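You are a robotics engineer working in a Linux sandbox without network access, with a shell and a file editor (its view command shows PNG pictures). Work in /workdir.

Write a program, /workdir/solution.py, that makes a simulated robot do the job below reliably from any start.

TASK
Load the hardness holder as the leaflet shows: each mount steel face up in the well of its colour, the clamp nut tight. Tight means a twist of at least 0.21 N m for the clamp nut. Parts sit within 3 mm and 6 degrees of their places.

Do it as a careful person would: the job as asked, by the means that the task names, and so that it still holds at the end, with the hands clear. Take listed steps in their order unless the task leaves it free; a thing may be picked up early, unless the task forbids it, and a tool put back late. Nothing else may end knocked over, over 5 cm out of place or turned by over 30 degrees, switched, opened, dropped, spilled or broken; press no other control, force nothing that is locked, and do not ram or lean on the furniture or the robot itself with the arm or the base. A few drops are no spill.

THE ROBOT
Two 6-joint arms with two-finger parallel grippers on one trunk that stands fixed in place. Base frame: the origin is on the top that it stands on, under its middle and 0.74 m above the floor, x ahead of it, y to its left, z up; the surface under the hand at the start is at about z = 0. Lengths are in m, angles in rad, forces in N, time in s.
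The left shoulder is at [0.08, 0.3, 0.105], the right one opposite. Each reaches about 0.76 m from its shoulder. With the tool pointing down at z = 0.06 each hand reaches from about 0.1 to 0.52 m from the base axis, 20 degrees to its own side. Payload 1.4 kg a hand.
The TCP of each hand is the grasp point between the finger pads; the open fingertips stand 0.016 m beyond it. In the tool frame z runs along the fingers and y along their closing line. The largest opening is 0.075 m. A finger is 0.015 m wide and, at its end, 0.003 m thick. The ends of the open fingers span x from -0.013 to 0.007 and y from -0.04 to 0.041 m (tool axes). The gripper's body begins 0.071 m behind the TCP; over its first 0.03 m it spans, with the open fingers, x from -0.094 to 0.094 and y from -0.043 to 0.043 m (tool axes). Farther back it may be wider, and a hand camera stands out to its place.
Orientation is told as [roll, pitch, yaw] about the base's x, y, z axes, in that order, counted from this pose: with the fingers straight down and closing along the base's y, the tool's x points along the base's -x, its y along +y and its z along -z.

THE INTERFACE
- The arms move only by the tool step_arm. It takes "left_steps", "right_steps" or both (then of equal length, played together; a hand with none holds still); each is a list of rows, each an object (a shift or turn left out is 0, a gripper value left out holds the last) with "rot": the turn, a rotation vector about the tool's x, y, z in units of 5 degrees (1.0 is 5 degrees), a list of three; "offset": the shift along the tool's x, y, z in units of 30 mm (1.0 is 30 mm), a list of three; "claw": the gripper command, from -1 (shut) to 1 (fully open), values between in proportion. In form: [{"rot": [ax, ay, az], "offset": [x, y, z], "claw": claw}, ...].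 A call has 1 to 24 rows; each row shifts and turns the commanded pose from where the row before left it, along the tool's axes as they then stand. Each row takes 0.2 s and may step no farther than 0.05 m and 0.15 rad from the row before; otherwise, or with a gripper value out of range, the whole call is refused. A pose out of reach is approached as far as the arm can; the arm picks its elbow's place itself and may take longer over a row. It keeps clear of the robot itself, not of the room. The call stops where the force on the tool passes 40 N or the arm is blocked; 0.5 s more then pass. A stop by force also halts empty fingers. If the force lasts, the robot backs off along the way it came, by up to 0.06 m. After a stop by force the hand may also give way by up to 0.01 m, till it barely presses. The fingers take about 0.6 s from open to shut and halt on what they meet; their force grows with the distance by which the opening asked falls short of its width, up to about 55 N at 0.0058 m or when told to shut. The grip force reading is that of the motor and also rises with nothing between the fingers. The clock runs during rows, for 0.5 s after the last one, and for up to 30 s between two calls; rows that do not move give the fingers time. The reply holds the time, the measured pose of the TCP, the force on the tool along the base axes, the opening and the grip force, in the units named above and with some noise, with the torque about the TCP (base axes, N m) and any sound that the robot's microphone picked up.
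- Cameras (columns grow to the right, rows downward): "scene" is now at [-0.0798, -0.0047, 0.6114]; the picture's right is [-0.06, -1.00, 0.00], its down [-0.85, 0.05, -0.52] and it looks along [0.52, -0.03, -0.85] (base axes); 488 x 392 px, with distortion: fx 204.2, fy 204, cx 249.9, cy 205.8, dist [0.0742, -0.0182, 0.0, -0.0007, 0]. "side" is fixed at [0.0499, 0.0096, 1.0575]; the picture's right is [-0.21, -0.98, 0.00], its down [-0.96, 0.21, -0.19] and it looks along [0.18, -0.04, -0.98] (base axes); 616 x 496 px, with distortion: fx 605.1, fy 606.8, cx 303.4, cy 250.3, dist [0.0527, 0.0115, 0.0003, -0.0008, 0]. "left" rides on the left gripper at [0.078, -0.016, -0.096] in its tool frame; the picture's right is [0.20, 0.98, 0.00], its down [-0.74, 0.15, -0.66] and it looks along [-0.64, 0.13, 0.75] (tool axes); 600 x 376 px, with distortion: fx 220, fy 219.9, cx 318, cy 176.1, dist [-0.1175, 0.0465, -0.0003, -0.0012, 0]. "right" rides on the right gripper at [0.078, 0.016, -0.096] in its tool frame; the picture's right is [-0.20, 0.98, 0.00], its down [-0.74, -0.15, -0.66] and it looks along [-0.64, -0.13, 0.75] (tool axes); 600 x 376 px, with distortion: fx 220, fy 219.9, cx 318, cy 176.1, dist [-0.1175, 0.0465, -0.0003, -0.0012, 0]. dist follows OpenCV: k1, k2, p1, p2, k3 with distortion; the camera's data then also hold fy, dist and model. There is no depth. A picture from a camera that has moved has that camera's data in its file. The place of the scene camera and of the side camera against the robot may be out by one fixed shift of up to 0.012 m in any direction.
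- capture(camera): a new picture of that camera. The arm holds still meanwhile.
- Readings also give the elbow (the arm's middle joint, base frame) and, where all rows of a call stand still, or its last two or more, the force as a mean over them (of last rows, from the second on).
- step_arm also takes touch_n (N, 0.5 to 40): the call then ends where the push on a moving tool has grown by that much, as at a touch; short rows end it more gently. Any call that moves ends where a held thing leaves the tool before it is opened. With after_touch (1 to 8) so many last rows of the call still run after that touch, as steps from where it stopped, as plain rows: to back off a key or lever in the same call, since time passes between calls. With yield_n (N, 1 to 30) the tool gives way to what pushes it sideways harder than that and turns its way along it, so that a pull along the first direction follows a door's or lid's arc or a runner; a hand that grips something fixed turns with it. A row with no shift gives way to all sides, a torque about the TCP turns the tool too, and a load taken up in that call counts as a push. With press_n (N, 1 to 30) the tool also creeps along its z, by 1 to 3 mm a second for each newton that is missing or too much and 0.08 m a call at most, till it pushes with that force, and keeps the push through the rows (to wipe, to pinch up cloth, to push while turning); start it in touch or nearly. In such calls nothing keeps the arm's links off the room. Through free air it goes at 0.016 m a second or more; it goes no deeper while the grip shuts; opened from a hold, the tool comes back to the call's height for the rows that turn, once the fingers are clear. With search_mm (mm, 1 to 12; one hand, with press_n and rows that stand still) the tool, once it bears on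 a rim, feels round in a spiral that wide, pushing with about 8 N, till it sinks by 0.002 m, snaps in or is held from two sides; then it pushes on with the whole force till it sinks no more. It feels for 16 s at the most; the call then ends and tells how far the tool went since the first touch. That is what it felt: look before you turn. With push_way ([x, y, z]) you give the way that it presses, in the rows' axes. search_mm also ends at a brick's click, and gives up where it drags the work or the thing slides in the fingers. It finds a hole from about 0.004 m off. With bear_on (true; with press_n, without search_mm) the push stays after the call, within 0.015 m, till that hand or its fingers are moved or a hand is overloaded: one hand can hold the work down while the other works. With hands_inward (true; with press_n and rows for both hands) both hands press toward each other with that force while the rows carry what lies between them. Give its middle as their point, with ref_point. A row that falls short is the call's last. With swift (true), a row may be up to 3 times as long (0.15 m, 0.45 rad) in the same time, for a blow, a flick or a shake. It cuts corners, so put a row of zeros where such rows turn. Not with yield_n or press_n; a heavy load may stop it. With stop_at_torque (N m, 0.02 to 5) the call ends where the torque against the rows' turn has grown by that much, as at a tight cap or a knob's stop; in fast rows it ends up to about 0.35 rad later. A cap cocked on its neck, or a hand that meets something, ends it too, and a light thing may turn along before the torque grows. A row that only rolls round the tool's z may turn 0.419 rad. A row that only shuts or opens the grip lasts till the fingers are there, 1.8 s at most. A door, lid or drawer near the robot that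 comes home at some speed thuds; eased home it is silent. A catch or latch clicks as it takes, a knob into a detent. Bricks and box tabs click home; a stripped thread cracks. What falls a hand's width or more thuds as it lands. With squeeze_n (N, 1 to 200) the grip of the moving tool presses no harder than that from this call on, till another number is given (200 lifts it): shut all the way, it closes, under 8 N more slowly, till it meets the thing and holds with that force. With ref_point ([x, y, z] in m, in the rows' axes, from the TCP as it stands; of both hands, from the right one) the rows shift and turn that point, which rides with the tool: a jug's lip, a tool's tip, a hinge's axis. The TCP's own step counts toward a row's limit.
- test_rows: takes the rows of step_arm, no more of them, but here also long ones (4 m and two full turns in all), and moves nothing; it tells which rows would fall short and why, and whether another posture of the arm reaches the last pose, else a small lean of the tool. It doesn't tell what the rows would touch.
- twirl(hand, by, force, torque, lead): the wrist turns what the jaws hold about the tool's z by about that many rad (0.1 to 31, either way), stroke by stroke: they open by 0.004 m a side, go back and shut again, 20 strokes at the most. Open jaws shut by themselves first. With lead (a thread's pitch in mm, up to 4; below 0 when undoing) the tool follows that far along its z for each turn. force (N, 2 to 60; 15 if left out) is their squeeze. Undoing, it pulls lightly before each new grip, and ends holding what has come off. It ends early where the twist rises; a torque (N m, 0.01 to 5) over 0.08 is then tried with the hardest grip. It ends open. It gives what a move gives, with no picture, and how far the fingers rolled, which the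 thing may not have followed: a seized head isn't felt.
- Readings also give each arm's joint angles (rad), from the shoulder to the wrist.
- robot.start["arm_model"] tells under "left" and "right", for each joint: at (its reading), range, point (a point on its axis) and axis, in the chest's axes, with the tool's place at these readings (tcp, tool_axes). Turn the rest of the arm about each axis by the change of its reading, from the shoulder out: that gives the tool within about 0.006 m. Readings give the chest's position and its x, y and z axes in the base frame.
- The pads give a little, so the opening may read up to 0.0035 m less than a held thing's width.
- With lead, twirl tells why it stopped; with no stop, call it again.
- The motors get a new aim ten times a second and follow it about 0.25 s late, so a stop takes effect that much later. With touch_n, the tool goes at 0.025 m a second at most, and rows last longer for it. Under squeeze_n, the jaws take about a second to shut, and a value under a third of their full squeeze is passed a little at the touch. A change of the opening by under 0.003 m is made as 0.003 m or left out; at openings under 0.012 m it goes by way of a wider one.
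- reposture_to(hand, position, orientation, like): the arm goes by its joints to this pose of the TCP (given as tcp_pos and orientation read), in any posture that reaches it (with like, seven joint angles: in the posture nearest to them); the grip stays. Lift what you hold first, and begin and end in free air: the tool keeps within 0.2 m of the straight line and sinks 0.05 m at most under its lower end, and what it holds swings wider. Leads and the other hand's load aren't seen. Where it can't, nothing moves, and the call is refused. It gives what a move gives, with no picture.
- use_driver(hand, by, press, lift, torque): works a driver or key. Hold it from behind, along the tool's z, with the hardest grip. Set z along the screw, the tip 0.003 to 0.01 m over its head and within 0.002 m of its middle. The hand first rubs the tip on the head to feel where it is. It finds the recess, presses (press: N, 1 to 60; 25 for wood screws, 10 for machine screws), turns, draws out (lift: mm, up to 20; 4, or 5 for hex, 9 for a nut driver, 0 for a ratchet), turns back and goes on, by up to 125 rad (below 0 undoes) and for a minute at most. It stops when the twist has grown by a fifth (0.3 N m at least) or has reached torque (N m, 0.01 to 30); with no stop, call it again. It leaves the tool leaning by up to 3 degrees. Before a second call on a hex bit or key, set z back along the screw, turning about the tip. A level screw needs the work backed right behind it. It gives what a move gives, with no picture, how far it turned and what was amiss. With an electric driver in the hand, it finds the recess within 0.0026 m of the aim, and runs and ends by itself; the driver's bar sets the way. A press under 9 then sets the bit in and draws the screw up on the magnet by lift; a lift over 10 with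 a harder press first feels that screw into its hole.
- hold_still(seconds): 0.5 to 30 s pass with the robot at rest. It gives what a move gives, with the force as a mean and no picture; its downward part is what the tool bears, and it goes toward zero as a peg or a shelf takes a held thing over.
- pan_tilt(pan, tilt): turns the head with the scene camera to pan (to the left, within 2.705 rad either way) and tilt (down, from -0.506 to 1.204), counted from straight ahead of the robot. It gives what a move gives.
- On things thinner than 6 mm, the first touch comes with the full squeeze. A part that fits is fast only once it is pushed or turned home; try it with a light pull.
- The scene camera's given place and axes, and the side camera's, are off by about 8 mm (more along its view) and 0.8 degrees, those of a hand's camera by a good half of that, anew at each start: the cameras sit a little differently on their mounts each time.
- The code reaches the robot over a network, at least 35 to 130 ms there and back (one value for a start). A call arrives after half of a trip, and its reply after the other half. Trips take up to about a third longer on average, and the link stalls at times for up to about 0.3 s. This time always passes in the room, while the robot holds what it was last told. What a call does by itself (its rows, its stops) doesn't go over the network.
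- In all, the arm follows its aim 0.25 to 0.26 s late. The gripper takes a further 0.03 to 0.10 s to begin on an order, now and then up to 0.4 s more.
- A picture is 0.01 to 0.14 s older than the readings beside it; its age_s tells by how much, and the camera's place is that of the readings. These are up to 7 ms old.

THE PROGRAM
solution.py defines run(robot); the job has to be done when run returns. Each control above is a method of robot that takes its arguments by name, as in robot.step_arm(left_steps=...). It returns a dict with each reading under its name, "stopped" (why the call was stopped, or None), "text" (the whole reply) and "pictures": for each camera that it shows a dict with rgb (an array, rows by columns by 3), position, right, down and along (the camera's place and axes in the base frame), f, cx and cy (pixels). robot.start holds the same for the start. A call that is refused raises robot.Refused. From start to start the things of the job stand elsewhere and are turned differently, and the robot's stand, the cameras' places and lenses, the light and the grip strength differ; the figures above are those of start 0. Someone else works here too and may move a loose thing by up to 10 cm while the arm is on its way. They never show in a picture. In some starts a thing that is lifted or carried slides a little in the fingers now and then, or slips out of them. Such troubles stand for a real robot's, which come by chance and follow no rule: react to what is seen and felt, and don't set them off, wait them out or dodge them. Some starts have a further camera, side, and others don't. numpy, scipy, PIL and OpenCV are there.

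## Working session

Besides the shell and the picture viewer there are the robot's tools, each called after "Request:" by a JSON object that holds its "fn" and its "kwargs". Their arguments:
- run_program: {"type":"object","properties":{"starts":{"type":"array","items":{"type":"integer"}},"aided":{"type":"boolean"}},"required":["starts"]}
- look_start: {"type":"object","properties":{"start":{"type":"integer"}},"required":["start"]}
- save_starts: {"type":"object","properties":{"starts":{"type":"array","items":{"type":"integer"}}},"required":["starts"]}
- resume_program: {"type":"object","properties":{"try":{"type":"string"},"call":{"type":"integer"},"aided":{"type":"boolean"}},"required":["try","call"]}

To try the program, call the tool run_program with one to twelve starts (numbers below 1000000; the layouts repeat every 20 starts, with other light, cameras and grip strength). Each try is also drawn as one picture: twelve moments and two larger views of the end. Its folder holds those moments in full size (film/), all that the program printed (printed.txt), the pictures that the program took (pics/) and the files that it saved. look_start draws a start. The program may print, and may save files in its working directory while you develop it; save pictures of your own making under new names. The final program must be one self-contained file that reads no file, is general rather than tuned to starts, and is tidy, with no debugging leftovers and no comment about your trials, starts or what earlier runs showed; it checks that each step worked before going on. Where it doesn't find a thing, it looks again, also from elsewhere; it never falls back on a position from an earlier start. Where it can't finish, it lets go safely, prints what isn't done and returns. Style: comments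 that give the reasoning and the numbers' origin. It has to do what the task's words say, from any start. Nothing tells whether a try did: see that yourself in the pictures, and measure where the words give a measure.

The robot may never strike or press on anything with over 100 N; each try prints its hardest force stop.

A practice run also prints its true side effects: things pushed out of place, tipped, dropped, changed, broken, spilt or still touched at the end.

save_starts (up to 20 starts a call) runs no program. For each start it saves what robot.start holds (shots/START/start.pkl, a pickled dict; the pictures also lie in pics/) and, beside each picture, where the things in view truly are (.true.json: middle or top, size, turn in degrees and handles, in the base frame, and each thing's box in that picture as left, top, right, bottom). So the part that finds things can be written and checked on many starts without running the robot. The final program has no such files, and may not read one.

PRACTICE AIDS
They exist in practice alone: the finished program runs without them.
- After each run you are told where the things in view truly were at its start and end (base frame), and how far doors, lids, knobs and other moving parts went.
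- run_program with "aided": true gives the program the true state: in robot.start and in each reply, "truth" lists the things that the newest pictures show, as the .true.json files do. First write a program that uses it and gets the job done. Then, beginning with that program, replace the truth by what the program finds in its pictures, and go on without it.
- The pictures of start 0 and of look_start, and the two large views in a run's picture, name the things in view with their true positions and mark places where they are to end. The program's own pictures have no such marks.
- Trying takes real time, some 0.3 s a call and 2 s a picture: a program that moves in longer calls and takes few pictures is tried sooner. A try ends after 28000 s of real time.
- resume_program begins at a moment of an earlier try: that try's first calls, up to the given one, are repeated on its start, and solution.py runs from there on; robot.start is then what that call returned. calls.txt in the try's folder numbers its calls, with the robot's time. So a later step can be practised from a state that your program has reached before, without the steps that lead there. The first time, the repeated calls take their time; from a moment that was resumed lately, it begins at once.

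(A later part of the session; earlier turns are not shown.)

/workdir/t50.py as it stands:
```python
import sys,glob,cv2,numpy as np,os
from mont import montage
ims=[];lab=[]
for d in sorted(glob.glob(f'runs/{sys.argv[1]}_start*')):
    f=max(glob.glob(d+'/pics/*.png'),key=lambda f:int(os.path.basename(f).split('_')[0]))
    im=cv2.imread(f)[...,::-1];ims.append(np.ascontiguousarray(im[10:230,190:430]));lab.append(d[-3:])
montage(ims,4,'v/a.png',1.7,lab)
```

Request:
{"fn": "run_program", "kwargs": {"starts": [152,160,161,162,164,167,169,170,171,172,175,178], "aided": false}}

```text
start 152: the program ran to its end; ended at 2396 s after 1335 calls; force stops 0; side effects: none; picture: runs/024_start152/film.png
truly, at the start (base frame, m): polished mount middle [0.36, 0.083, 0.02], turned -102.0 degrees; polished mount middle [0.16, -0.18, 0.02], turned -13.0 degrees; polished mount middle [0.251, 0.201, 0.02], turned 162.0 degrees; polished mount middle [0.196, -0.281, 0.02], turned 172.0 degrees; polished mount middle [0.264, 0.339, 0.016], turned 152.0 degrees; polished mount middle [0.162, 0.324, 0.02], turned -57.0 degrees; guide pin middle [0.291, 0.281, 0.027], turned 31.0 degrees; guide pin middle [0.354, 0.023, 0.027], turned 140.0 degrees; window cover middle [0.305, -0.205, 0.02], turned -90.0 degrees; clamp washer middle [0.18, 0.265, 0.02], turned -90.0 degrees; clamp nut middle [0.131, 0.146, 0.013], turned 37.0 degrees; blue t-shirt middle [0.262, 0.472, 0.044], its own corners (two of the hem, then the upper outer ends) [[0.27, 0.378, 0.003], [0.244, 0.482, 0.002], [0.391, 0.391, 0.012], [0.203, 0.403, 0.001]], the middle of its top edge [0.294, 0.582, 0.005], 12% lying open; hardness holder leaflet middle [0.545, -0.047, 0.133], turned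 -88.0 degrees; yellow duster middle [0.217, -0.489, 0.018], its own corners [[0.254, -0.417, 0.001], [0.295, -0.531, 0.001], [0.243, -0.564, 0.016], [0.135, -0.499, 0.001]], 23% lying open; grey kit board middle [0.265, 0.0, 0.011], turned -90.0 degrees; holder base middle [0.23, 0.0, 0.045], turned -90.0 degrees
truly, at the end (base frame, m): polished mount middle [0.23, -0.054, 0.032], turned -91.0 degrees; polished mount middle [0.277, -0.027, 0.032], turned -89.0 degrees; polished mount middle [0.276, 0.027, 0.032], turned -90.0 degrees; polished mount middle [0.23, 0.054, 0.032], turned -90.0 degrees; polished mount middle [0.184, 0.027, 0.032], turned -89.0 degrees; polished mount middle [0.183, -0.026, 0.032], turned -90.0 degrees; guide pin middle [0.164, 0.0, 0.039], turned 31.0 degrees; guide pin middle [0.296, 0.0, 0.039], turned 124.0 degrees; window cover middle [0.23, 0.001, 0.052], turned -90.0 degrees; clamp washer middle [0.231, 0.0, 0.064], turned -180.0 degrees; clamp nut middle [0.23, 0.0, 0.074], turned 171.0 degrees; blue t-shirt middle [0.262, 0.472, 0.043], its own corners (two of the hem, then the upper outer ends) [[0.27, 0.378, 0.003], [0.244, 0.482, 0.002], [0.392, 0.392, 0.012], [0.203, 0.403, 0.001]], the middle of its top edge [0.294, 0.582, 0.005], 12% lying open; yellow duster middle [0.217, -0.489, 0.018], its own corners [[0.254, -0.417, 0.001], [0.295, -0.531, 0.001], [0.243, -0.564, 0.016], [0.135, -0.499, 0.001]], 23% lying open
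Stopped: the clamp nut was not found.
Not done: the clamp nut is not in its place; the clamp nut is not tight.

start 160: the program ran to its end; ended at 911 s after 569 calls; force stops 0; side effects: none; picture: runs/024_start160/film.png
truly, at the start (base frame, m): polished mount middle [0.421, -0.131, 0.02], turned 106.0 degrees; polished mount middle [0.219, -0.259, 0.02], turned 145.0 degrees; polished mount middle [0.157, -0.147, 0.01], turned -159.0 degrees; polished mount middle [0.202, -0.32, 0.02], turned 124.0 degrees; polished mount middle [0.286, 0.025, 0.02], turned 101.0 degrees; polished mount middle [0.197, 0.249, 0.01], turned 99.0 degrees; guide pin middle [0.321, 0.213, 0.027], turned 22.0 degrees; guide pin middle [0.178, -0.067, 0.017], turned -10.0 degrees; window cover middle [0.355, -0.305, 0.02], turned -90.0 degrees; clamp washer middle [0.23, 0.165, 0.02], turned -90.0 degrees; clamp nut middle [0.333, 0.169, 0.018], turned -64.0 degrees; blue t-shirt middle [0.312, 0.372, 0.043], its own corners (two of the hem, then the upper outer ends) [[0.32, 0.278, 0.003], [0.294, 0.382, 0.002], [0.442, 0.292, 0.012], [0.253, 0.303, 0.001]], the middle of its top edge [0.344, 0.482, 0.005], 12% lying open; grey kit board middle [0.315, -0.1, 0.011], turned -90.0 degrees; holder base middle [0.28, -0.1, 0.045], turned -90.0 degrees; hardness holder leaflet middle [0.571, -0.051, 0.133], turned -90.0 degrees; yellow duster middle [0.267, -0.589, 0.018], its own corners [[0.304, -0.517, 0.001], [0.345, -0.631, 0.001], [0.293, -0.664, 0.016], [0.185, -0.599, 0.001]], 23% lying open
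truly, at the end (base frame, m): polished mount middle [0.28, -0.154, 0.032], turned -90.0 degrees; polished mount middle [0.327, -0.127, 0.032], turned -91.0 degrees; polished mount middle [0.327, -0.073, 0.032], turned -90.0 degrees; polished mount middle [0.28, -0.046, 0.032], turned -91.0 degrees; polished mount middle [0.233, -0.073, 0.032], turned -90.0 degrees; polished mount middle [0.233, -0.127, 0.032], turned -90.0 degrees; guide pin middle [0.214, -0.1, 0.039], turned -173.0 degrees; guide pin middle [0.346, -0.1, 0.039], turned 110.0 degrees; window cover middle [0.28, -0.1, 0.052], turned -90.0 degrees; clamp washer middle [0.28, -0.1, 0.064], turned -122.0 degrees; clamp nut middle [0.28, -0.1, 0.074], turned -115.0 degrees; blue t-shirt middle [0.312, 0.372, 0.043], its own corners (two of the hem, then the upper outer ends) [[0.32, 0.278, 0.003], [0.294, 0.382, 0.002], [0.442, 0.292, 0.012], [0.253, 0.303, 0.001]], the middle of its top edge [0.344, 0.482, 0.005], 12% lying open; yellow duster middle [0.267, -0.589, 0.018], its own corners [[0.304, -0.517, 0.001], [0.345, -0.631, 0.001], [0.293, -0.664, 0.016], [0.185, -0.599, 0.001]], 23% lying open; holder base middle [0.28, -0.1, 0.045], turned -90.0 degrees; grey kit board middle [0.315, -0.1, 0.011], turned -90.0 degrees
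The holder is loaded and tight.

start 161: the program ran to its end; ended at 938 s after 582 calls; force stops 0; side effects: none; picture: runs/024_start161/film.png
truly, at the start (base frame, m): polished mount middle [0.42, 0.12, 0.02], turned -92.0 degrees; polished mount middle [0.406, -0.109, 0.02], turned 147.0 degrees; polished mount middle [0.303, 0.126, 0.02], turned 96.0 degrees; polished mount middle [0.15, -0.326, 0.01], turned -62.0 degrees; polished mount middle [0.156, -0.061, 0.01], turned 89.0 degrees; polished mount middle [0.229, 0.103, 0.02], turned -44.0 degrees; guide pin middle [0.198, 0.216, 0.027], turned 175.0 degrees; guide pin middle [0.168, 0.226, 0.017], turned 124.0 degrees; window cover middle [0.314, -0.395, 0.02], turned -126.0 degrees; clamp washer middle [0.23, 0.165, 0.02], turned -90.0 degrees; clamp nut middle [0.364, 0.178, 0.018], turned 95.0 degrees; blue t-shirt middle [0.312, 0.372, 0.044], its own corners (two of the hem, then the upper outer ends) [[0.32, 0.278, 0.003], [0.294, 0.382, 0.002], [0.441, 0.291, 0.012], [0.253, 0.303, 0.001]], the middle of its top edge [0.344, 0.482, 0.005], 12% lying open; hardness holder leaflet middle [0.581, -0.14, 0.133], turned -89.0 degrees; grey kit board middle [0.315, -0.1, 0.011], turned -90.0 degrees; holder base middle [0.28, -0.1, 0.045], turned -90.0 degrees; yellow duster middle [0.267, -0.589, 0.018], its own corners [[0.304, -0.517, 0.001], [0.345, -0.631, 0.001], [0.293, -0.664, 0.016], [0.185, -0.599, 0.001]], 23% lying open
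truly, at the end (base frame, m): polished mount middle [0.28, -0.155, 0.032], turned -91.0 degrees; polished mount middle [0.327, -0.127, 0.032], turned -89.0 degrees; polished mount middle [0.327, -0.073, 0.032], turned -90.0 degrees; polished mount middle [0.28, -0.046, 0.032], turned -91.0 degrees; polished mount middle [0.233, -0.073, 0.032], turned -90.0 degrees; polished mount middle [0.233, -0.127, 0.032], turned -88.0 degrees; guide pin middle [0.214, -0.1, 0.039], turned -20.0 degrees; guide pin middle [0.346, -0.1, 0.039], turned -86.0 degrees; window cover middle [0.28, -0.1, 0.052], turned -90.0 degrees; clamp washer middle [0.279, -0.101, 0.064], turned -59.0 degrees; clamp nut middle [0.28, -0.1, 0.074], turned -63.0 degrees; blue t-shirt middle [0.312, 0.372, 0.044], its own corners (two of the hem, then the upper outer ends) [[0.32, 0.278, 0.003], [0.294, 0.382, 0.002], [0.441, 0.291, 0.012], [0.253, 0.303, 0.001]], the middle of its top edge [0.344, 0.482, 0.005], 12% lying open; yellow duster middle [0.267, -0.589, 0.018], its own corners [[0.304, -0.517, 0.001], [0.345, -0.631, 0.001], [0.293, -0.664, 0.016], [0.185, -0.599, 0.001]], 23% lying open; holder base middle [0.28, -0.1, 0.045], turned -90.0 degrees; grey kit board middle [0.315, -0.1, 0.011], turned -90.0 degrees; hardness holder leaflet middle [0.581, -0.14, 0.133], turned -89.0 degrees
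The holder is loaded and tight.

start 162: the program ran to its end; ended at 985 s after 661 calls; force stops 0; side effects: none; picture: runs/024_start162/film.png
truly, at the start (base frame, m): polished mount middle [0.401, -0.037, 0.02], turned 89.0 degrees; polished mount middle [0.235, -0.229, 0.02], turned -86.0 degrees; polished mount middle [0.162, 0.213, 0.015], turned -86.0 degrees; polished mount middle [0.246, -0.379, 0.02], turned -100.0 degrees; polished mount middle [0.408, -0.177, 0.02], turned 153.0 degrees; polished mount middle [0.214, 0.053, 0.02], turned 70.0 degrees; guide pin middle [0.231, 0.114, 0.027], turned 30.0 degrees; guide pin middle [0.306, 0.243, 0.017], turned 84.0 degrees; window cover middle [0.355, -0.305, 0.02], turned -90.0 degrees; clamp washer middle [0.23, 0.165, 0.02], turned -90.0 degrees; clamp nut middle [0.421, 0.125, 0.018], turned -168.0 degrees; blue t-shirt middle [0.312, 0.372, 0.044], its own corners (two of the hem, then the upper outer ends) [[0.32, 0.278, 0.003], [0.294, 0.382, 0.002], [0.441, 0.291, 0.012], [0.253, 0.303, 0.001]], the middle of its top edge [0.344, 0.482, 0.005], 12% lying open; hardness holder leaflet middle [0.573, -0.144, 0.133], turned -86.0 degrees; grey kit board middle [0.315, -0.1, 0.011], turned -90.0 degrees; holder base middle [0.28, -0.1, 0.045], turned -90.0 degrees; yellow duster middle [0.267, -0.589, 0.018], its own corners [[0.304, -0.517, 0.001], [0.345, -0.631, 0.001], [0.293, -0.664, 0.016], [0.185, -0.599, 0.001]], 23% lying open
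truly, at the end (base frame, m): polished mount middle [0.28, -0.154, 0.032], turned -92.0 degrees; polished mount middle [0.326, -0.127, 0.032], turned -89.0 degrees; polished mount middle [0.326, -0.073, 0.032], turned -91.0 degrees; polished mount middle [0.28, -0.046, 0.032], turned -89.0 degrees; polished mount middle [0.233, -0.073, 0.032], turned -90.0 degrees; polished mount middle [0.233, -0.127, 0.032], turned -90.0 degrees; guide pin middle [0.346, -0.1, 0.039], turned 32.0 degrees; guide pin middle [0.214, -0.1, 0.039], turned -96.0 degrees; window cover middle [0.28, -0.1, 0.052], turned -90.0 degrees; clamp washer middle [0.279, -0.101, 0.064], turned -106.0 degrees; clamp nut middle [0.28, -0.1, 0.074], turned 174.0 degrees; blue t-shirt middle [0.312, 0.372, 0.043], its own corners (two of the hem, then the upper outer ends) [[0.32, 0.278, 0.003], [0.294, 0.382, 0.002], [0.442, 0.292, 0.012], [0.253, 0.303, 0.001]], the middle of its top edge [0.344, 0.482, 0.005], 12% lying open; yellow duster middle [0.267, -0.589, 0.018], its own corners [[0.304, -0.517, 0.001], [0.345, -0.631, 0.001], [0.293, -0.664, 0.016], [0.185, -0.599, 0.001]], 23% lying open; holder base middle [0.28, -0.1, 0.045], turned -90.0 degrees; grey kit board middle [0.315, -0.1, 0.011], turned -90.0 degrees; hardness holder leaflet middle [0.573, -0.144, 0.133], turned -86.0 degrees
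The holder is loaded and tight.

start 164: the program ran to its end; ended at 922 s after 604 calls; force stops 0; side effects: none; picture: runs/024_start164/film.png
truly, at the start (base frame, m): polished mount middle [0.382, 0.266, 0.02], turned -40.0 degrees; polished mount middle [0.202, -0.274, 0.02], turned 180.0 degrees; polished mount middle [0.394, 0.125, 0.02], turned -171.0 degrees; polished mount middle [0.155, -0.235, 0.01], turned 110.0 degrees; polished mount middle [0.299, 0.121, 0.02], turned 36.0 degrees; polished mount middle [0.143, 0.286, 0.01], turned -87.0 degrees; guide pin middle [0.404, -0.088, 0.027], turned -81.0 degrees; guide pin middle [0.405, 0.216, 0.027], turned 178.0 degrees; window cover middle [0.355, -0.205, 0.02], turned -90.0 degrees; clamp washer middle [0.23, 0.265, 0.02], turned -90.0 degrees; clamp nut middle [0.28, 0.286, 0.018], turned 76.0 degrees; blue t-shirt middle [0.312, 0.472, 0.044], its own corners (two of the hem, then the upper outer ends) [[0.32, 0.378, 0.003], [0.294, 0.482, 0.002], [0.441, 0.391, 0.012], [0.253, 0.403, 0.001]], the middle of its top edge [0.344, 0.582, 0.005], 12% lying open; yellow duster middle [0.267, -0.489, 0.018], its own corners [[0.304, -0.417, 0.001], [0.345, -0.531, 0.001], [0.293, -0.564, 0.016], [0.185, -0.499, 0.001]], 23% lying open; hardness holder leaflet middle [0.572, 0.034, 0.133], turned -95.0 degrees; grey kit board middle [0.315, 0.0, 0.011], turned -90.0 degrees; holder base middle [0.28, 0.0, 0.045], turned -90.0 degrees
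truly, at the end (base frame, m): polished mount middle [0.28, -0.053, 0.032], turned -89.0 degrees; polished mount middle [0.326, -0.027, 0.032], turned -91.0 degrees; polished mount middle [0.326, 0.027, 0.032], turned -91.0 degrees; polished mount middle [0.28, 0.054, 0.032], turned -90.0 degrees; polished mount middle [0.233, 0.028, 0.032], turned -88.0 degrees; polished mount middle [0.233, -0.027, 0.032], turned -91.0 degrees; guide pin middle [0.346, 0.0, 0.039], turned -21.0 degrees; guide pin middle [0.214, 0.001, 0.039], turned -168.0 degrees; window cover middle [0.28, 0.0, 0.052], turned -91.0 degrees; clamp washer middle [0.28, 0.001, 0.064], turned 150.0 degrees; clamp nut middle [0.28, 0.0, 0.074], turned -19.0 degrees; blue t-shirt middle [0.308, 0.463, 0.037], its own corners (two of the hem, then the upper outer ends) [[0.323, 0.375, 0.002], [0.292, 0.473, 0.002], [0.445, 0.397, 0.014], [0.252, 0.398, 0.001]], the middle of its top edge [0.344, 0.583, 0.004], 14% lying open; yellow duster middle [0.267, -0.489, 0.018], its own corners [[0.304, -0.417, 0.001], [0.345, -0.531, 0.001], [0.293, -0.564, 0.016], [0.185, -0.499, 0.001]], 23% lying open
The holder is loaded and tight.

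start 167: the program ran to its end; ended at 844 s after 530 calls; force stops 0; side effects: none; picture: runs/024_start167/film.png
truly, at the start (base frame, m): polished mount middle [0.367, 0.191, 0.02], turned -41.0 degrees; polished mount middle [0.213, -0.229, 0.02], turned -28.0 degrees; polished mount middle [0.293, 0.243, 0.015], turned 32.0 degrees; polished mount middle [0.193, -0.342, 0.02], turned -13.0 degrees; polished mount middle [0.159, 0.207, 0.01], turned -62.0 degrees; polished mount middle [0.404, -0.16, 0.02], turned 155.0 degrees; guide pin middle [0.304, 0.096, 0.027], turned 117.0 degrees; guide pin middle [0.23, 0.063, 0.027], turned -117.0 degrees; window cover middle [0.348, -0.323, 0.02], turned -84.0 degrees; clamp washer middle [0.23, 0.165, 0.02], turned -90.0 degrees; clamp nut middle [0.161, -0.021, 0.008], turned -72.0 degrees; blue t-shirt middle [0.312, 0.372, 0.044], its own corners (two of the hem, then the upper outer ends) [[0.32, 0.278, 0.003], [0.294, 0.382, 0.002], [0.441, 0.291, 0.012], [0.253, 0.303, 0.001]], the middle of its top edge [0.344, 0.482, 0.005], 12% lying open; grey kit board middle [0.315, -0.1, 0.011], turned -90.0 degrees; holder base middle [0.28, -0.1, 0.045], turned -90.0 degrees; hardness holder leaflet middle [0.582, -0.058, 0.133], turned -92.0 degrees; yellow duster middle [0.267, -0.589, 0.018], its own corners [[0.304, -0.517, 0.001], [0.345, -0.631, 0.001], [0.293, -0.664, 0.016], [0.185, -0.599, 0.001]], 23% lying open
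truly, at the end (base frame, m): polished mount middle [0.28, -0.154, 0.032], turned -88.0 degrees; polished mount middle [0.327, -0.127, 0.032], turned -90.0 degrees; polished mount middle [0.327, -0.073, 0.032], turned -91.0 degrees; polished mount middle [0.28, -0.046, 0.032], turned -90.0 degrees; polished mount middle [0.234, -0.073, 0.032], turned -89.0 degrees; polished mount middle [0.233, -0.127, 0.032], turned -89.0 degrees; guide pin middle [0.214, -0.1, 0.039], turned 116.0 degrees; guide pin middle [0.346, -0.1, 0.039], turned 34.0 degrees; window cover middle [0.28, -0.1, 0.052], turned -90.0 degrees; clamp washer middle [0.279, -0.1, 0.064], turned 149.0 degrees; clamp nut middle [0.28, -0.1, 0.074], turned -95.0 degrees; blue t-shirt middle [0.312, 0.372, 0.043], its own corners (two of the hem, then the upper outer ends) [[0.32, 0.278, 0.003], [0.294, 0.382, 0.002], [0.442, 0.292, 0.012], [0.253, 0.303, 0.001]], the middle of its top edge [0.344, 0.482, 0.005], 12% lying open; yellow duster middle [0.267, -0.589, 0.018], its own corners [[0.304, -0.517, 0.001], [0.345, -0.631, 0.001], [0.293, -0.664, 0.016], [0.185, -0.599, 0.001]], 23% lying open; holder base middle [0.28, -0.1, 0.045], turned -90.0 degrees; grey kit board middle [0.315, -0.1, 0.011], turned -90.0 degrees
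The holder is loaded and tight.

start 169: the program ran to its end; ended at 856 s after 572 calls; force stops 0; side effects: none; picture: runs/024_start169/film.png
truly, at the start (base frame, m): polished mount middle [0.412, 0.13, 0.02], turned 4.0 degrees; polished mount middle [0.206, -0.294, 0.02], turned 162.0 degrees; polished mount middle [0.316, 0.315, 0.02], turned 81.0 degrees; polished mount middle [0.146, -0.069, 0.01], turned 34.0 degrees; polished mount middle [0.134, 0.079, 0.01], turned -100.0 degrees; polished mount middle [0.268, 0.311, 0.02], turned 91.0 degrees; guide pin middle [0.171, 0.0, 0.017], turned -140.0 degrees; guide pin middle [0.421, 0.039, 0.027], turned 170.0 degrees; window cover middle [0.345, -0.287, 0.02], turned 96.0 degrees; clamp washer middle [0.23, 0.265, 0.02], turned -90.0 degrees; clamp nut middle [0.408, 0.273, 0.018], turned -52.0 degrees; blue t-shirt middle [0.312, 0.472, 0.044], its own corners (two of the hem, then the upper outer ends) [[0.32, 0.378, 0.003], [0.294, 0.482, 0.002], [0.441, 0.391, 0.012], [0.253, 0.403, 0.001]], the middle of its top edge [0.344, 0.582, 0.005], 12% lying open; yellow duster middle [0.267, -0.489, 0.018], its own corners [[0.304, -0.417, 0.001], [0.345, -0.531, 0.001], [0.293, -0.564, 0.016], [0.185, -0.499, 0.001]], 23% lying open; grey kit board middle [0.315, 0.0, 0.011], turned -90.0 degrees; hardness holder leaflet middle [0.586, 0.021, 0.133], turned -93.0 degrees; holder base middle [0.28, 0.0, 0.045], turned -90.0 degrees
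truly, at the end (base frame, m): polished mount middle [0.28, -0.054, 0.032], turned -91.0 degrees; polished mount middle [0.327, -0.027, 0.032], turned -91.0 degrees; polished mount middle [0.327, 0.027, 0.032], turned -89.0 degrees; polished mount middle [0.28, 0.054, 0.032], turned -90.0 degrees; polished mount middle [0.233, 0.027, 0.032], turned -90.0 degrees; polished mount middle [0.233, -0.026, 0.032], turned -88.0 degrees; guide pin middle [0.214, 0.0, 0.039], turned 55.0 degrees; guide pin middle [0.346, 0.0, 0.039], turned -54.0 degrees; window cover middle [0.281, 0.0, 0.052], turned 90.0 degrees; clamp washer middle [0.28, 0.001, 0.064], turned 74.0 degrees; clamp nut middle [0.28, 0.0, 0.074], turned -79.0 degrees; blue t-shirt middle [0.312, 0.472, 0.044], its own corners (two of the hem, then the upper outer ends) [[0.32, 0.378, 0.003], [0.294, 0.482, 0.002], [0.441, 0.391, 0.012], [0.253, 0.403, 0.001]], the middle of its top edge [0.344, 0.582, 0.005], 12% lying open; yellow duster middle [0.267, -0.489, 0.018], its own corners [[0.304, -0.417, 0.001], [0.345, -0.531, 0.001], [0.293, -0.564, 0.016], [0.185, -0.499, 0.001]], 23% lying open
The holder is loaded and tight.

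start 170: the program ran to its end; ended at 920 s after 573 calls; force stops 0; side effects: none; picture: runs/024_start170/film.png
truly, at the start (base frame, m): polished mount middle [0.395, 0.242, 0.02], turned 58.0 degrees; polished mount middle [0.21, -0.186, 0.02], turned -86.0 degrees; polished mount middle [0.338, 0.149, 0.02], turned 159.0 degrees; polished mount middle [0.414, -0.094, 0.02], turned -124.0 degrees; polished mount middle [0.133, 0.12, 0.01], turned -50.0 degrees; polished mount middle [0.212, 0.346, 0.01], turned -10.0 degrees; guide pin middle [0.179, 0.026, 0.017], turned 153.0 degrees; guide pin middle [0.326, 0.23, 0.027], turned 149.0 degrees; window cover middle [0.349, -0.222, 0.02], turned -177.0 degrees; clamp washer middle [0.23, 0.265, 0.02], turned -90.0 degrees; clamp nut middle [0.201, 0.146, 0.018], turned 5.0 degrees; blue t-shirt middle [0.312, 0.472, 0.044], its own corners (two of the hem, then the upper outer ends) [[0.32, 0.378, 0.003], [0.294, 0.482, 0.002], [0.441, 0.391, 0.012], [0.253, 0.403, 0.001]], the middle of its top edge [0.344, 0.582, 0.005], 12% lying open; yellow duster middle [0.267, -0.489, 0.018], its own corners [[0.304, -0.417, 0.001], [0.345, -0.531, 0.001], [0.293, -0.564, 0.016], [0.185, -0.499, 0.001]], 23% lying open; hardness holder leaflet middle [0.564, 0.012, 0.133], turned -86.0 degrees; grey kit board middle [0.315, 0.0, 0.011], turned -90.0 degrees; holder base middle [0.28, 0.0, 0.045], turned -90.0 degrees
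truly, at the end (base frame, m): polished mount middle [0.28, -0.053, 0.032], turned -91.0 degrees; polished mount middle [0.327, -0.027, 0.032], turned -90.0 degrees; polished mount middle [0.327, 0.027, 0.032], turned -90.0 degrees; polished mount middle [0.28, 0.054, 0.032], turned -90.0 degrees; polished mount middle [0.233, 0.027, 0.032], turned -89.0 degrees; polished mount middle [0.233, -0.027, 0.032], turned -90.0 degrees; guide pin middle [0.346, 0.0, 0.039], turned -87.0 degrees; guide pin middle [0.214, 0.001, 0.039], turned -61.0 degrees; window cover middle [0.28, 0.001, 0.052], turned -90.0 degrees; clamp washer middle [0.28, 0.001, 0.064], turned 150.0 degrees; clamp nut middle [0.28, 0.0, 0.074], turned -22.0 degrees; blue t-shirt middle [0.312, 0.472, 0.044], its own corners (two of the hem, then the upper outer ends) [[0.32, 0.378, 0.003], [0.294, 0.482, 0.002], [0.441, 0.391, 0.012], [0.253, 0.403, 0.001]], the middle of its top edge [0.344, 0.582, 0.005], 12% lying open; yellow duster middle [0.267, -0.489, 0.018], its own corners [[0.304, -0.417, 0.001], [0.345, -0.531, 0.001], [0.293, -0.564, 0.016], [0.185, -0.499, 0.001]], 23% lying open
The holder is loaded and tight.

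start 171: the program ran to its end; ended at 1172 s after 724 calls; force stops 0; side effects: none; picture: runs/024_start171/film.png
truly, at the start (base frame, m): polished mount middle [0.429, 0.3, 0.02], turned -126.0 degrees; polished mount middle [0.407, 0.15, 0.02], turned 99.0 degrees; polished mount middle [0.366, 0.409, 0.015], turned -173.0 degrees; polished mount middle [0.178, -0.246, 0.015], turned -9.0 degrees; polished mount middle [0.422, 0.092, 0.02], turned -14.0 degrees; polished mount middle [0.227, 0.389, 0.016], turned 151.0 degrees; guide pin middle [0.416, -0.027, 0.027], turned 178.0 degrees; guide pin middle [0.327, 0.207, 0.027], turned -169.0 degrees; window cover middle [0.355, -0.199, 0.02], turned 178.0 degrees; clamp washer middle [0.23, 0.315, 0.02], turned -90.0 degrees; clamp nut middle [0.159, 0.08, 0.008], turned 135.0 degrees; yellow duster middle [0.267, -0.439, 0.018], its own corners [[0.304, -0.367, 0.001], [0.345, -0.481, 0.001], [0.293, -0.514, 0.016], [0.185, -0.449, 0.001]], 23% lying open; blue t-shirt middle [0.312, 0.522, 0.044], its own corners (two of the hem, then the upper outer ends) [[0.32, 0.428, 0.003], [0.294, 0.532, 0.002], [0.441, 0.441, 0.012], [0.253, 0.453, 0.001]], the middle of its top edge [0.344, 0.632, 0.005], 12% lying open; grey kit board middle [0.315, 0.05, 0.011], turned -90.0 degrees; holder base middle [0.28, 0.05, 0.045], turned -90.0 degrees; hardness holder leaflet middle [0.596, 0.045, 0.133], turned -91.0 degrees
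truly, at the end (base frame, m): polished mount middle [0.279, -0.004, 0.032], turned -92.0 degrees; polished mount middle [0.326, 0.023, 0.032], turned -90.0 degrees; polished mount middle [0.326, 0.077, 0.032], turned -90.0 degrees; polished mount middle [0.28, 0.104, 0.032], turned -88.0 degrees; polished mount middle [0.233, 0.077, 0.032], turned -92.0 degrees; polished mount middle [0.233, 0.023, 0.032], turned -92.0 degrees; guide pin middle [0.214, 0.05, 0.039], turned -152.0 degrees; guide pin middle [0.345, 0.05, 0.039], turned -154.0 degrees; window cover middle [0.28, 0.051, 0.052], turned -90.0 degrees; clamp washer middle [0.28, 0.051, 0.064], turned 107.0 degrees; clamp nut middle [0.28, 0.05, 0.074], turned 96.0 degrees; blue t-shirt middle [0.312, 0.522, 0.042], its own corners (two of the hem, then the upper outer ends) [[0.32, 0.428, 0.003], [0.294, 0.532, 0.002], [0.442, 0.442, 0.012], [0.253, 0.453, 0.001]], the middle of its top edge [0.344, 0.632, 0.005], 12% lying open; yellow duster middle [0.267, -0.439, 0.018], its own corners [[0.304, -0.367, 0.001], [0.345, -0.481, 0.001], [0.293, -0.514, 0.016], [0.185, -0.449, 0.001]], 23% lying open; holder base middle [0.28, 0.05, 0.045], turned -90.0 degrees; grey kit board middle [0.315, 0.05, 0.011], turned -90.0 degrees
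The holder is loaded and tight.

start 172: the program ran to its end; ended at 919 s after 595 calls; force stops 0; side effects: none; picture: runs/024_start172/film.png
truly, at the start (base frame, m): polished mount middle [0.36, 0.083, 0.02], turned -102.0 degrees; polished mount middle [0.16, -0.18, 0.02], turned -13.0 degrees; polished mount middle [0.251, 0.201, 0.02], turned 162.0 degrees; polished mount middle [0.196, -0.281, 0.02], turned 172.0 degrees; polished mount middle [0.264, 0.339, 0.016], turned 152.0 degrees; polished mount middle [0.162, 0.324, 0.02], turned -57.0 degrees; guide pin middle [0.291, 0.281, 0.027], turned 31.0 degrees; guide pin middle [0.354, 0.023, 0.027], turned 140.0 degrees; window cover middle [0.305, -0.205, 0.02], turned -90.0 degrees; clamp washer middle [0.18, 0.265, 0.02], turned -90.0 degrees; clamp nut middle [0.131, 0.146, 0.013], turned 37.0 degrees; blue t-shirt middle [0.262, 0.472, 0.044], its own corners (two of the hem, then the upper outer ends) [[0.27, 0.378, 0.003], [0.244, 0.482, 0.002], [0.391, 0.391, 0.012], [0.203, 0.403, 0.001]], the middle of its top edge [0.294, 0.582, 0.005], 12% lying open; hardness holder leaflet middle [0.545, -0.047, 0.133], turned -88.0 degrees; yellow duster middle [0.217, -0.489, 0.018], its own corners [[0.254, -0.417, 0.001], [0.295, -0.531, 0.001], [0.243, -0.564, 0.016], [0.135, -0.499, 0.001]], 23% lying open; grey kit board middle [0.265, 0.0, 0.011], turned -90.0 degrees; holder base middle [0.23, 0.0, 0.045], turned -90.0 degrees
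truly, at the end (base frame, m): polished mount middle [0.23, -0.054, 0.032], turned -89.0 degrees; polished mount middle [0.277, -0.027, 0.032], turned -89.0 degrees; polished mount middle [0.277, 0.027, 0.032], turned -90.0 degrees; polished mount middle [0.23, 0.054, 0.032], turned -90.0 degrees; polished mount middle [0.183, 0.027, 0.032], turned -89.0 degrees; polished mount middle [0.183, -0.027, 0.032], turned -90.0 degrees; guide pin middle [0.164, 0.0, 0.039], turned 31.0 degrees; guide pin middle [0.296, 0.0, 0.039], turned -70.0 degrees; window cover middle [0.23, 0.0, 0.052], turned -90.0 degrees; clamp washer middle [0.229, 0.0, 0.064], turned 15.0 degrees; clamp nut middle [0.23, 0.0, 0.074], turned -36.0 degrees; blue t-shirt middle [0.262, 0.472, 0.044], its own corners (two of the hem, then the upper outer ends) [[0.27, 0.378, 0.003], [0.244, 0.482, 0.002], [0.391, 0.391, 0.012], [0.203, 0.403, 0.001]], the middle of its top edge [0.294, 0.582, 0.005], 12% lying open; yellow duster middle [0.217, -0.489, 0.018], its own corners [[0.254, -0.417, 0.001], [0.295, -0.531, 0.001], [0.243, -0.564, 0.016], [0.135, -0.499, 0.001]], 23% lying open
The holder is loaded and tight.

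start 175: the program ran to its end; ended at 856 s after 554 calls; force stops 0; side effects: none; picture: runs/024_start175/film.png
truly, at the start (base frame, m): polished mount middle [0.395, 0.18, 0.02], turned -176.0 degrees; polished mount middle [0.416, 0.008, 0.02], turned 161.0 degrees; polished mount middle [0.133, 0.069, 0.01], turned 180.0 degrees; polished mount middle [0.137, -0.068, 0.01], turned -139.0 degrees; polished mount middle [0.194, 0.345, 0.01], turned -151.0 degrees; polished mount middle [0.299, 0.296, 0.02], turned -51.0 degrees; guide pin middle [0.33, 0.338, 0.017], turned 148.0 degrees; guide pin middle [0.398, 0.243, 0.027], turned -157.0 degrees; window cover middle [0.333, -0.282, 0.02], turned -22.0 degrees; clamp washer middle [0.23, 0.265, 0.02], turned -90.0 degrees; clamp nut middle [0.165, -0.012, 0.008], turned -96.0 degrees; blue t-shirt middle [0.312, 0.472, 0.044], its own corners (two of the hem, then the upper outer ends) [[0.32, 0.378, 0.003], [0.294, 0.482, 0.002], [0.441, 0.391, 0.012], [0.253, 0.403, 0.001]], the middle of its top edge [0.344, 0.582, 0.005], 12% lying open; yellow duster middle [0.267, -0.489, 0.018], its own corners [[0.304, -0.417, 0.001], [0.345, -0.531, 0.001], [0.293, -0.564, 0.016], [0.185, -0.499, 0.001]], 23% lying open; hardness holder leaflet middle [0.589, -0.06, 0.133], turned -91.0 degrees; grey kit board middle [0.315, 0.0, 0.011], turned -90.0 degrees; holder base middle [0.28, 0.0, 0.045], turned -90.0 degrees
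truly, at the end (base frame, m): polished mount middle [0.28, -0.054, 0.032], turned -91.0 degrees; polished mount middle [0.327, -0.026, 0.032], turned -90.0 degrees; polished mount middle [0.327, 0.027, 0.032], turned -89.0 degrees; polished mount middle [0.281, 0.054, 0.032], turned -89.0 degrees; polished mount middle [0.234, 0.027, 0.032], turned -90.0 degrees; polished mount middle [0.233, -0.026, 0.032], turned -90.0 degrees; guide pin middle [0.214, 0.0, 0.039], turned 22.0 degrees; guide pin middle [0.346, 0.0, 0.039], turned -36.0 degrees; window cover middle [0.28, 0.0, 0.052], turned 90.0 degrees; clamp washer middle [0.281, 0.001, 0.064], turned 90.0 degrees; clamp nut middle [0.28, 0.0, 0.074], turned 168.0 degrees; blue t-shirt middle [0.312, 0.472, 0.044], its own corners (two of the hem, then the upper outer ends) [[0.32, 0.378, 0.003], [0.294, 0.482, 0.002], [0.441, 0.391, 0.012], [0.253, 0.403, 0.001]], the middle of its top edge [0.344, 0.582, 0.005], 12% lying open; yellow duster middle [0.267, -0.489, 0.018], its own corners [[0.304, -0.417, 0.001], [0.345, -0.531, 0.001], [0.293, -0.564, 0.016], [0.185, -0.499, 0.001]], 23% lying open
The holder is loaded and tight.

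start 178: the program ran to its end; ended at 828 s after 534 calls; force stops 0; side effects: none; picture: runs/024_start178/film.png
truly, at the start (base frame, m): polished mount middle [0.351, 0.201, 0.02], turned 96.0 degrees; polished mount middle [0.414, -0.047, 0.02], turned 138.0 degrees; polished mount middle [0.244, -0.331, 0.02], turned -72.0 degrees; polished mount middle [0.32, 0.112, 0.02], turned 162.0 degrees; polished mount middle [0.404, 0.075, 0.02], turned -89.0 degrees; guide pin middle [0.204, 0.253, 0.017], turned 120.0 degrees; guide pin middle [0.286, 0.201, 0.027], turned 6.0 degrees; window cover middle [0.355, -0.305, 0.02], turned -90.0 degrees; clamp washer middle [0.23, 0.165, 0.02], turned -90.0 degrees; clamp nut middle [0.277, 0.034, 0.018], turned -98.0 degrees; blue t-shirt middle [0.312, 0.372, 0.044], its own corners (two of the hem, then the upper outer ends) [[0.32, 0.278, 0.003], [0.294, 0.382, 0.002], [0.441, 0.291, 0.012], [0.253, 0.303, 0.001]], the middle of its top edge [0.344, 0.482, 0.005], 12% lying open; grey kit board middle [0.315, -0.1, 0.011], turned -90.0 degrees; holder base middle [0.28, -0.1, 0.045], turned -90.0 degrees; hardness holder leaflet middle [0.562, -0.098, 0.133], turned -89.0 degrees; yellow duster middle [0.267, -0.589, 0.018], its own corners [[0.304, -0.517, 0.001], [0.345, -0.631, 0.001], [0.293, -0.664, 0.016], [0.185, -0.599, 0.001]], 23% lying open
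truly, at the end (base frame, m): polished mount middle [0.279, -0.154, 0.032], turned -90.0 degrees; polished mount middle [0.327, -0.127, 0.032], turned -89.0 degrees; polished mount middle [0.326, -0.073, 0.032], turned -89.0 degrees; polished mount middle [0.28, -0.046, 0.032], turned -90.0 degrees; polished mount middle [0.233, -0.073, 0.032], turned -90.0 degrees; polished mount middle [0.233, -0.127, 0.032], turned -89.0 degrees; guide pin middle [0.214, -0.1, 0.039], turned 15.0 degrees; guide pin middle [0.346, -0.1, 0.039], turned -84.0 degrees; window cover middle [0.28, -0.1, 0.052], turned -90.0 degrees; clamp washer middle [0.28, -0.1, 0.064], turned -166.0 degrees; clamp nut middle [0.28, -0.1, 0.074], turned -111.0 degrees; blue t-shirt middle [0.312, 0.372, 0.044], its own corners (two of the hem, then the upper outer ends) [[0.32, 0.278, 0.003], [0.294, 0.382, 0.002], [0.441, 0.291, 0.012], [0.253, 0.303, 0.001]], the middle of its top edge [0.344, 0.482, 0.005], 12% lying open; yellow duster middle [0.267, -0.589, 0.018], its own corners [[0.304, -0.517, 0.001], [0.345, -0.631, 0.001], [0.293, -0.664, 0.016], [0.185, -0.599, 0.001]], 23% lying open; holder base middle [0.28, -0.1, 0.045], turned -90.0 degrees; grey kit board middle [0.315, -0.1, 0.011], turned -90.0 degrees; hardness holder leaflet middle [0.562, -0.098, 0.133], turned -89.0 degrees
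The holder is loaded and tight.
```

```bash
cd /workdir && export OMP_NUM_THREADS=1 OPENBLAS_NUM_THREADS=1; md5sum solution.py clean_v2.py; python3 t51.py 024 152 | cut -c1-700; python3 t50.py 024; cp v/a.png v/b.png
```

```text
98d2dc4be886e3fa0854302c1de286a0  solution.py
98d2dc4be886e3fa0854302c1de286a0  clean_v2.py
152 75x6 75x6 75 44x3 29x11 37 45x3 29x9 37 45x3 30x9 37 44x3 29x11 37 45x3 29x4 45x4 29x7 37 44x3 29x4 45x5 29x11 38 75x3 32x3 11x9 18 32x5 11x7 18 75x3 50x3 33x9 43 43x3 29x9 37 49x3 75 49x3 33 75x2 49x3 34x9 42 75x24 75 75x14 75 75x2 75 75x3 75x23 75x8 75x6 75x20 75x2 75x2 75 75x8 75x7 75x3 75x22 75x4 75x11 75x26 75x4 75x9 75x4 75x27 75x3 75x11 76x15 75x5 75x3 75 75 75x12 75x5 75x21 75 75x3 75x2 75x10 75x3 75x5
152 held->wide: [(492, 33, 1)] shut: []
160 held->wide: [] shut: []
161 held->wide: [] shut: []
162 held->wide: [(469, 27, 3)] shut: []
164 held->wide: [] shut: []
167 held->wide: [] shut: []
169 held->wide: [] shut: []
170 held->wide: [] shut: []
171 held->wide: [(101, 29, 1), (217, 29, 2)] shut: []
172 held->wide: [] shut: []
175 held->wide: [] shut: []
178 held->wide: [] shut: []
```

View /workdir/v/b.png

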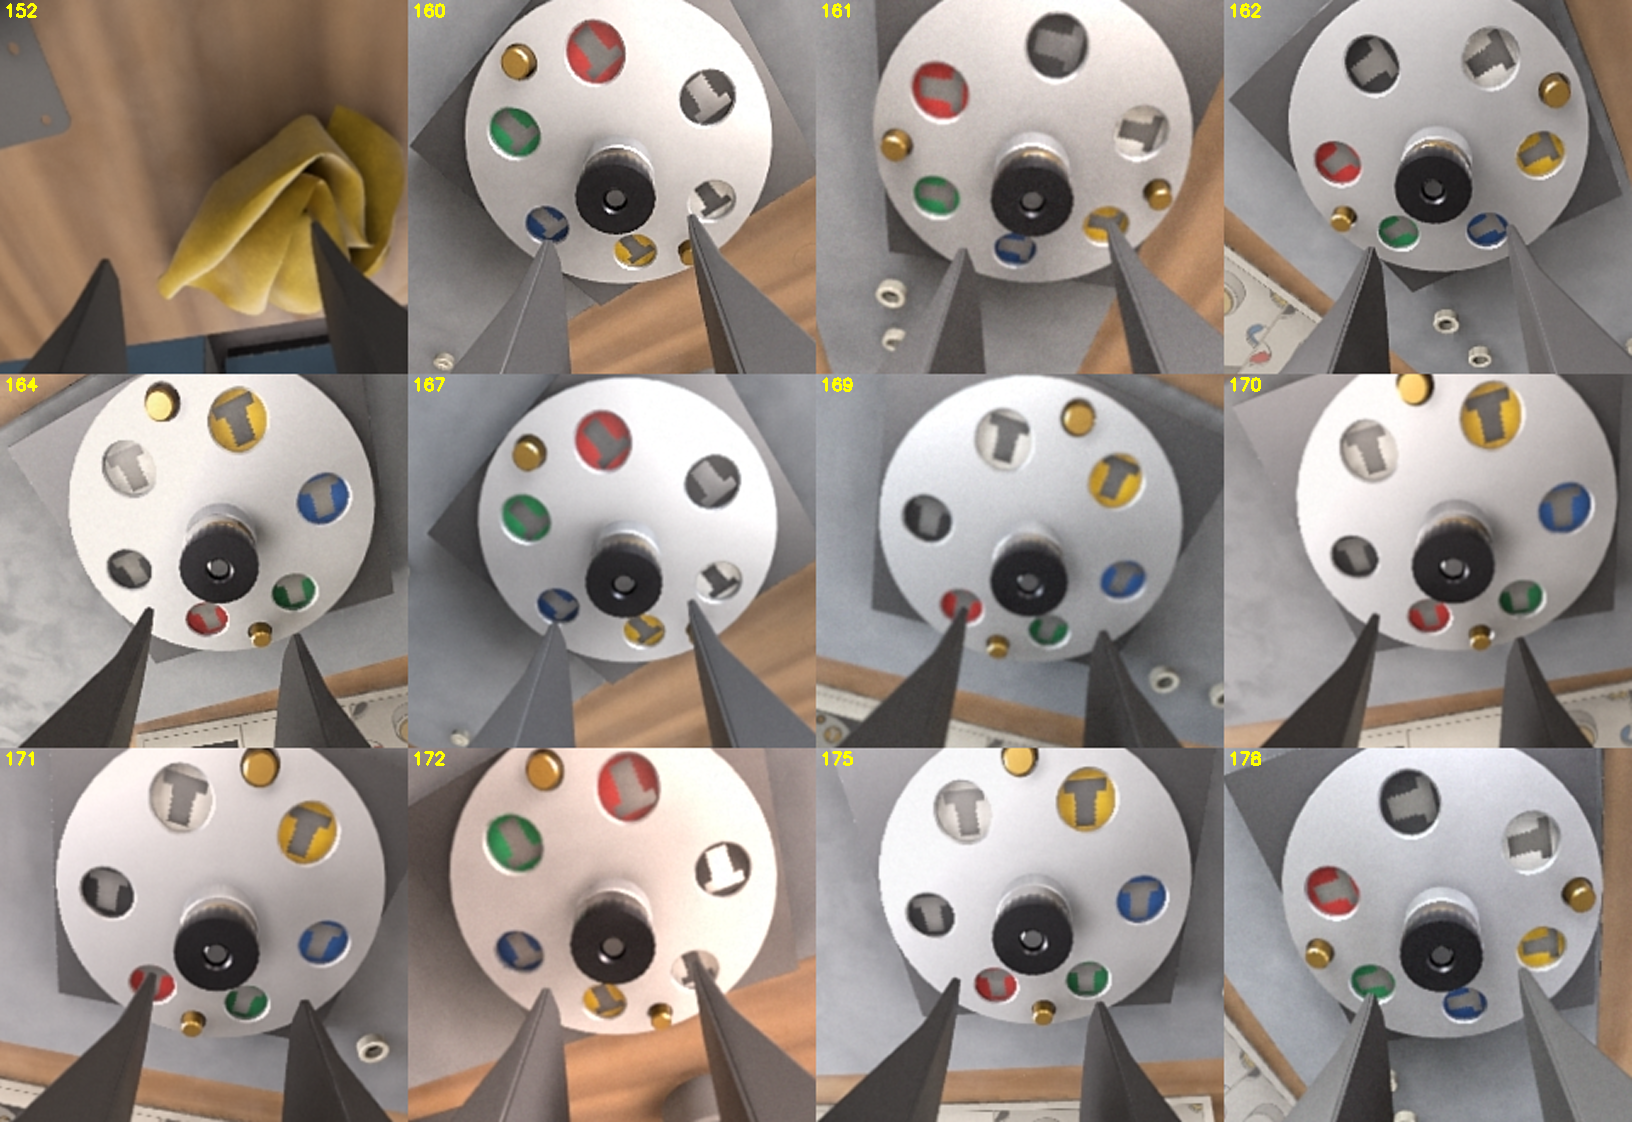

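```bash
cd /workdir && md5sum solution.py clean_v2.py && cat t52.py && ls runs/024_start152 && cat runs/024_start152/printed.txt | tail -20 && ls runs/024_start152/pics | wc -l && cat t51.py
```

```text
98d2dc4be886e3fa0854302c1de286a0  solution.py
98d2dc4be886e3fa0854302c1de286a0  clean_v2.py
import sys,glob,cv2,numpy as np,os
from mont import montage
ims=[];lab=[]
for s,n,offs in eval(sys.argv[1]):
    fs=sorted(glob.glob(f'runs/023_start{s}/pics/*.png'),key=lambda f:int(os.path.basename(f).split('_')[0]))
    ns=[int(os.path.basename(f).split('_')[0]) for f in fs];i=ns.index(n)
    for o in offs:
        ims.append(np.ascontiguousarray(cv2.imread(fs[i+o])[0:250,130:500,::-1]));lab.append('%d/%d'%(s,ns[i+o]))
montage(ims,4,'v/a.png',1,lab)
calls.txt
film
film.png
pics
printed.txt
solution.py
Stopped: the clamp nut was not found.
Not done: the clamp nut is not in its place; the clamp nut is not tight.
1062
"""finger opening in each saved hand picture; 'held' straight to 'wide open' is a lost part"""
import sys,glob,os,json,cv2,numpy as np
import lib as S
def pic(f):
    d=json.load(open(f[:-3]+'json'));d['rgb']=np.ascontiguousarray(cv2.imread(f)[...,::-1]);return d
GAPS=np.arange(0,.0761,.001)
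for d in sorted(glob.glob(f'runs/{sys.argv[1]}_start*')):
    fs=sorted((f for f in glob.glob(d+'/pics/*.png') if f.endswith(('left.png','right.png'))),key=lambda f:int(os.path.basename(f).split('_')[0]))
    arms={};seq=[]
    for f in fs:
        hand=f.split('_')[-1][:-4];p=pic(f)
        if hand not in arms:
            a=arms[hand]=S.Arm.__new__(S.Arm);a.side=S.SIDE[hand];a.gap=.075;m=np.diag([1,-a.side,1])
            a.camera_place=m@S.CAMERA_PLACE;a.camera_axes=S.Rotation.from_matrix(m@S.CAMERA_AXES@np.diag([-a.side,1,1])).as_matrix();a.calibrate_camera(p)
            a.tab=[]
            v=S.View(p);v.p,v.R=a.camera_place,a.camera_axes
            for g in GAPS:
                a.gap=g;e=np.vstack([S.line(c[i],c[j],n,ends=(.1,.9)) for c in a.finger_corners() for i,j,n in ((1,0,8),(2,1,12),(4,5,14))])
                a.tab.append(v.normals(e))
            continue
        a=arms[hand];v=S.View(p);px=np.array([t[0] for t in a.tab]);nn=np.array([t[1] for t in a.tab])
        sl=np.linalg.norm(v.sample(px+nn)-v.sample(px-nn),axis=-1);seq.append((int(os.path.basename(f).split('_')[0]),hand[0],int(round(GAPS[(sl/(sl+12)).mean(1).argmax()]*1e3))))
    runs=[]
    for n,h,g in seq:
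        if runs and abs(runs[-1][2]-g)<=2 and runs[-1][1]==h: runs[-1][3]+=1;runs[-1][4]=n
        else: runs.append([n,h,g,1,n])
    print(d[-3:],' '.join('%d%s'%(g,'' if k==1 else 'x%d'%k) for n,h,g,k,m in runs)) if len(sys.argv)>2 and d[-3:] in sys.argv[2:] else None
    print(d[-3:],'held->wide:',[(r[4],r[2],r[3]) for r,s in zip(runs,runs[1:]) if r[2]<36 and s[2]>70 and not 17<=r[2]<=21], 'shut:',[r[0] for r in runs if r[2]<6])
```

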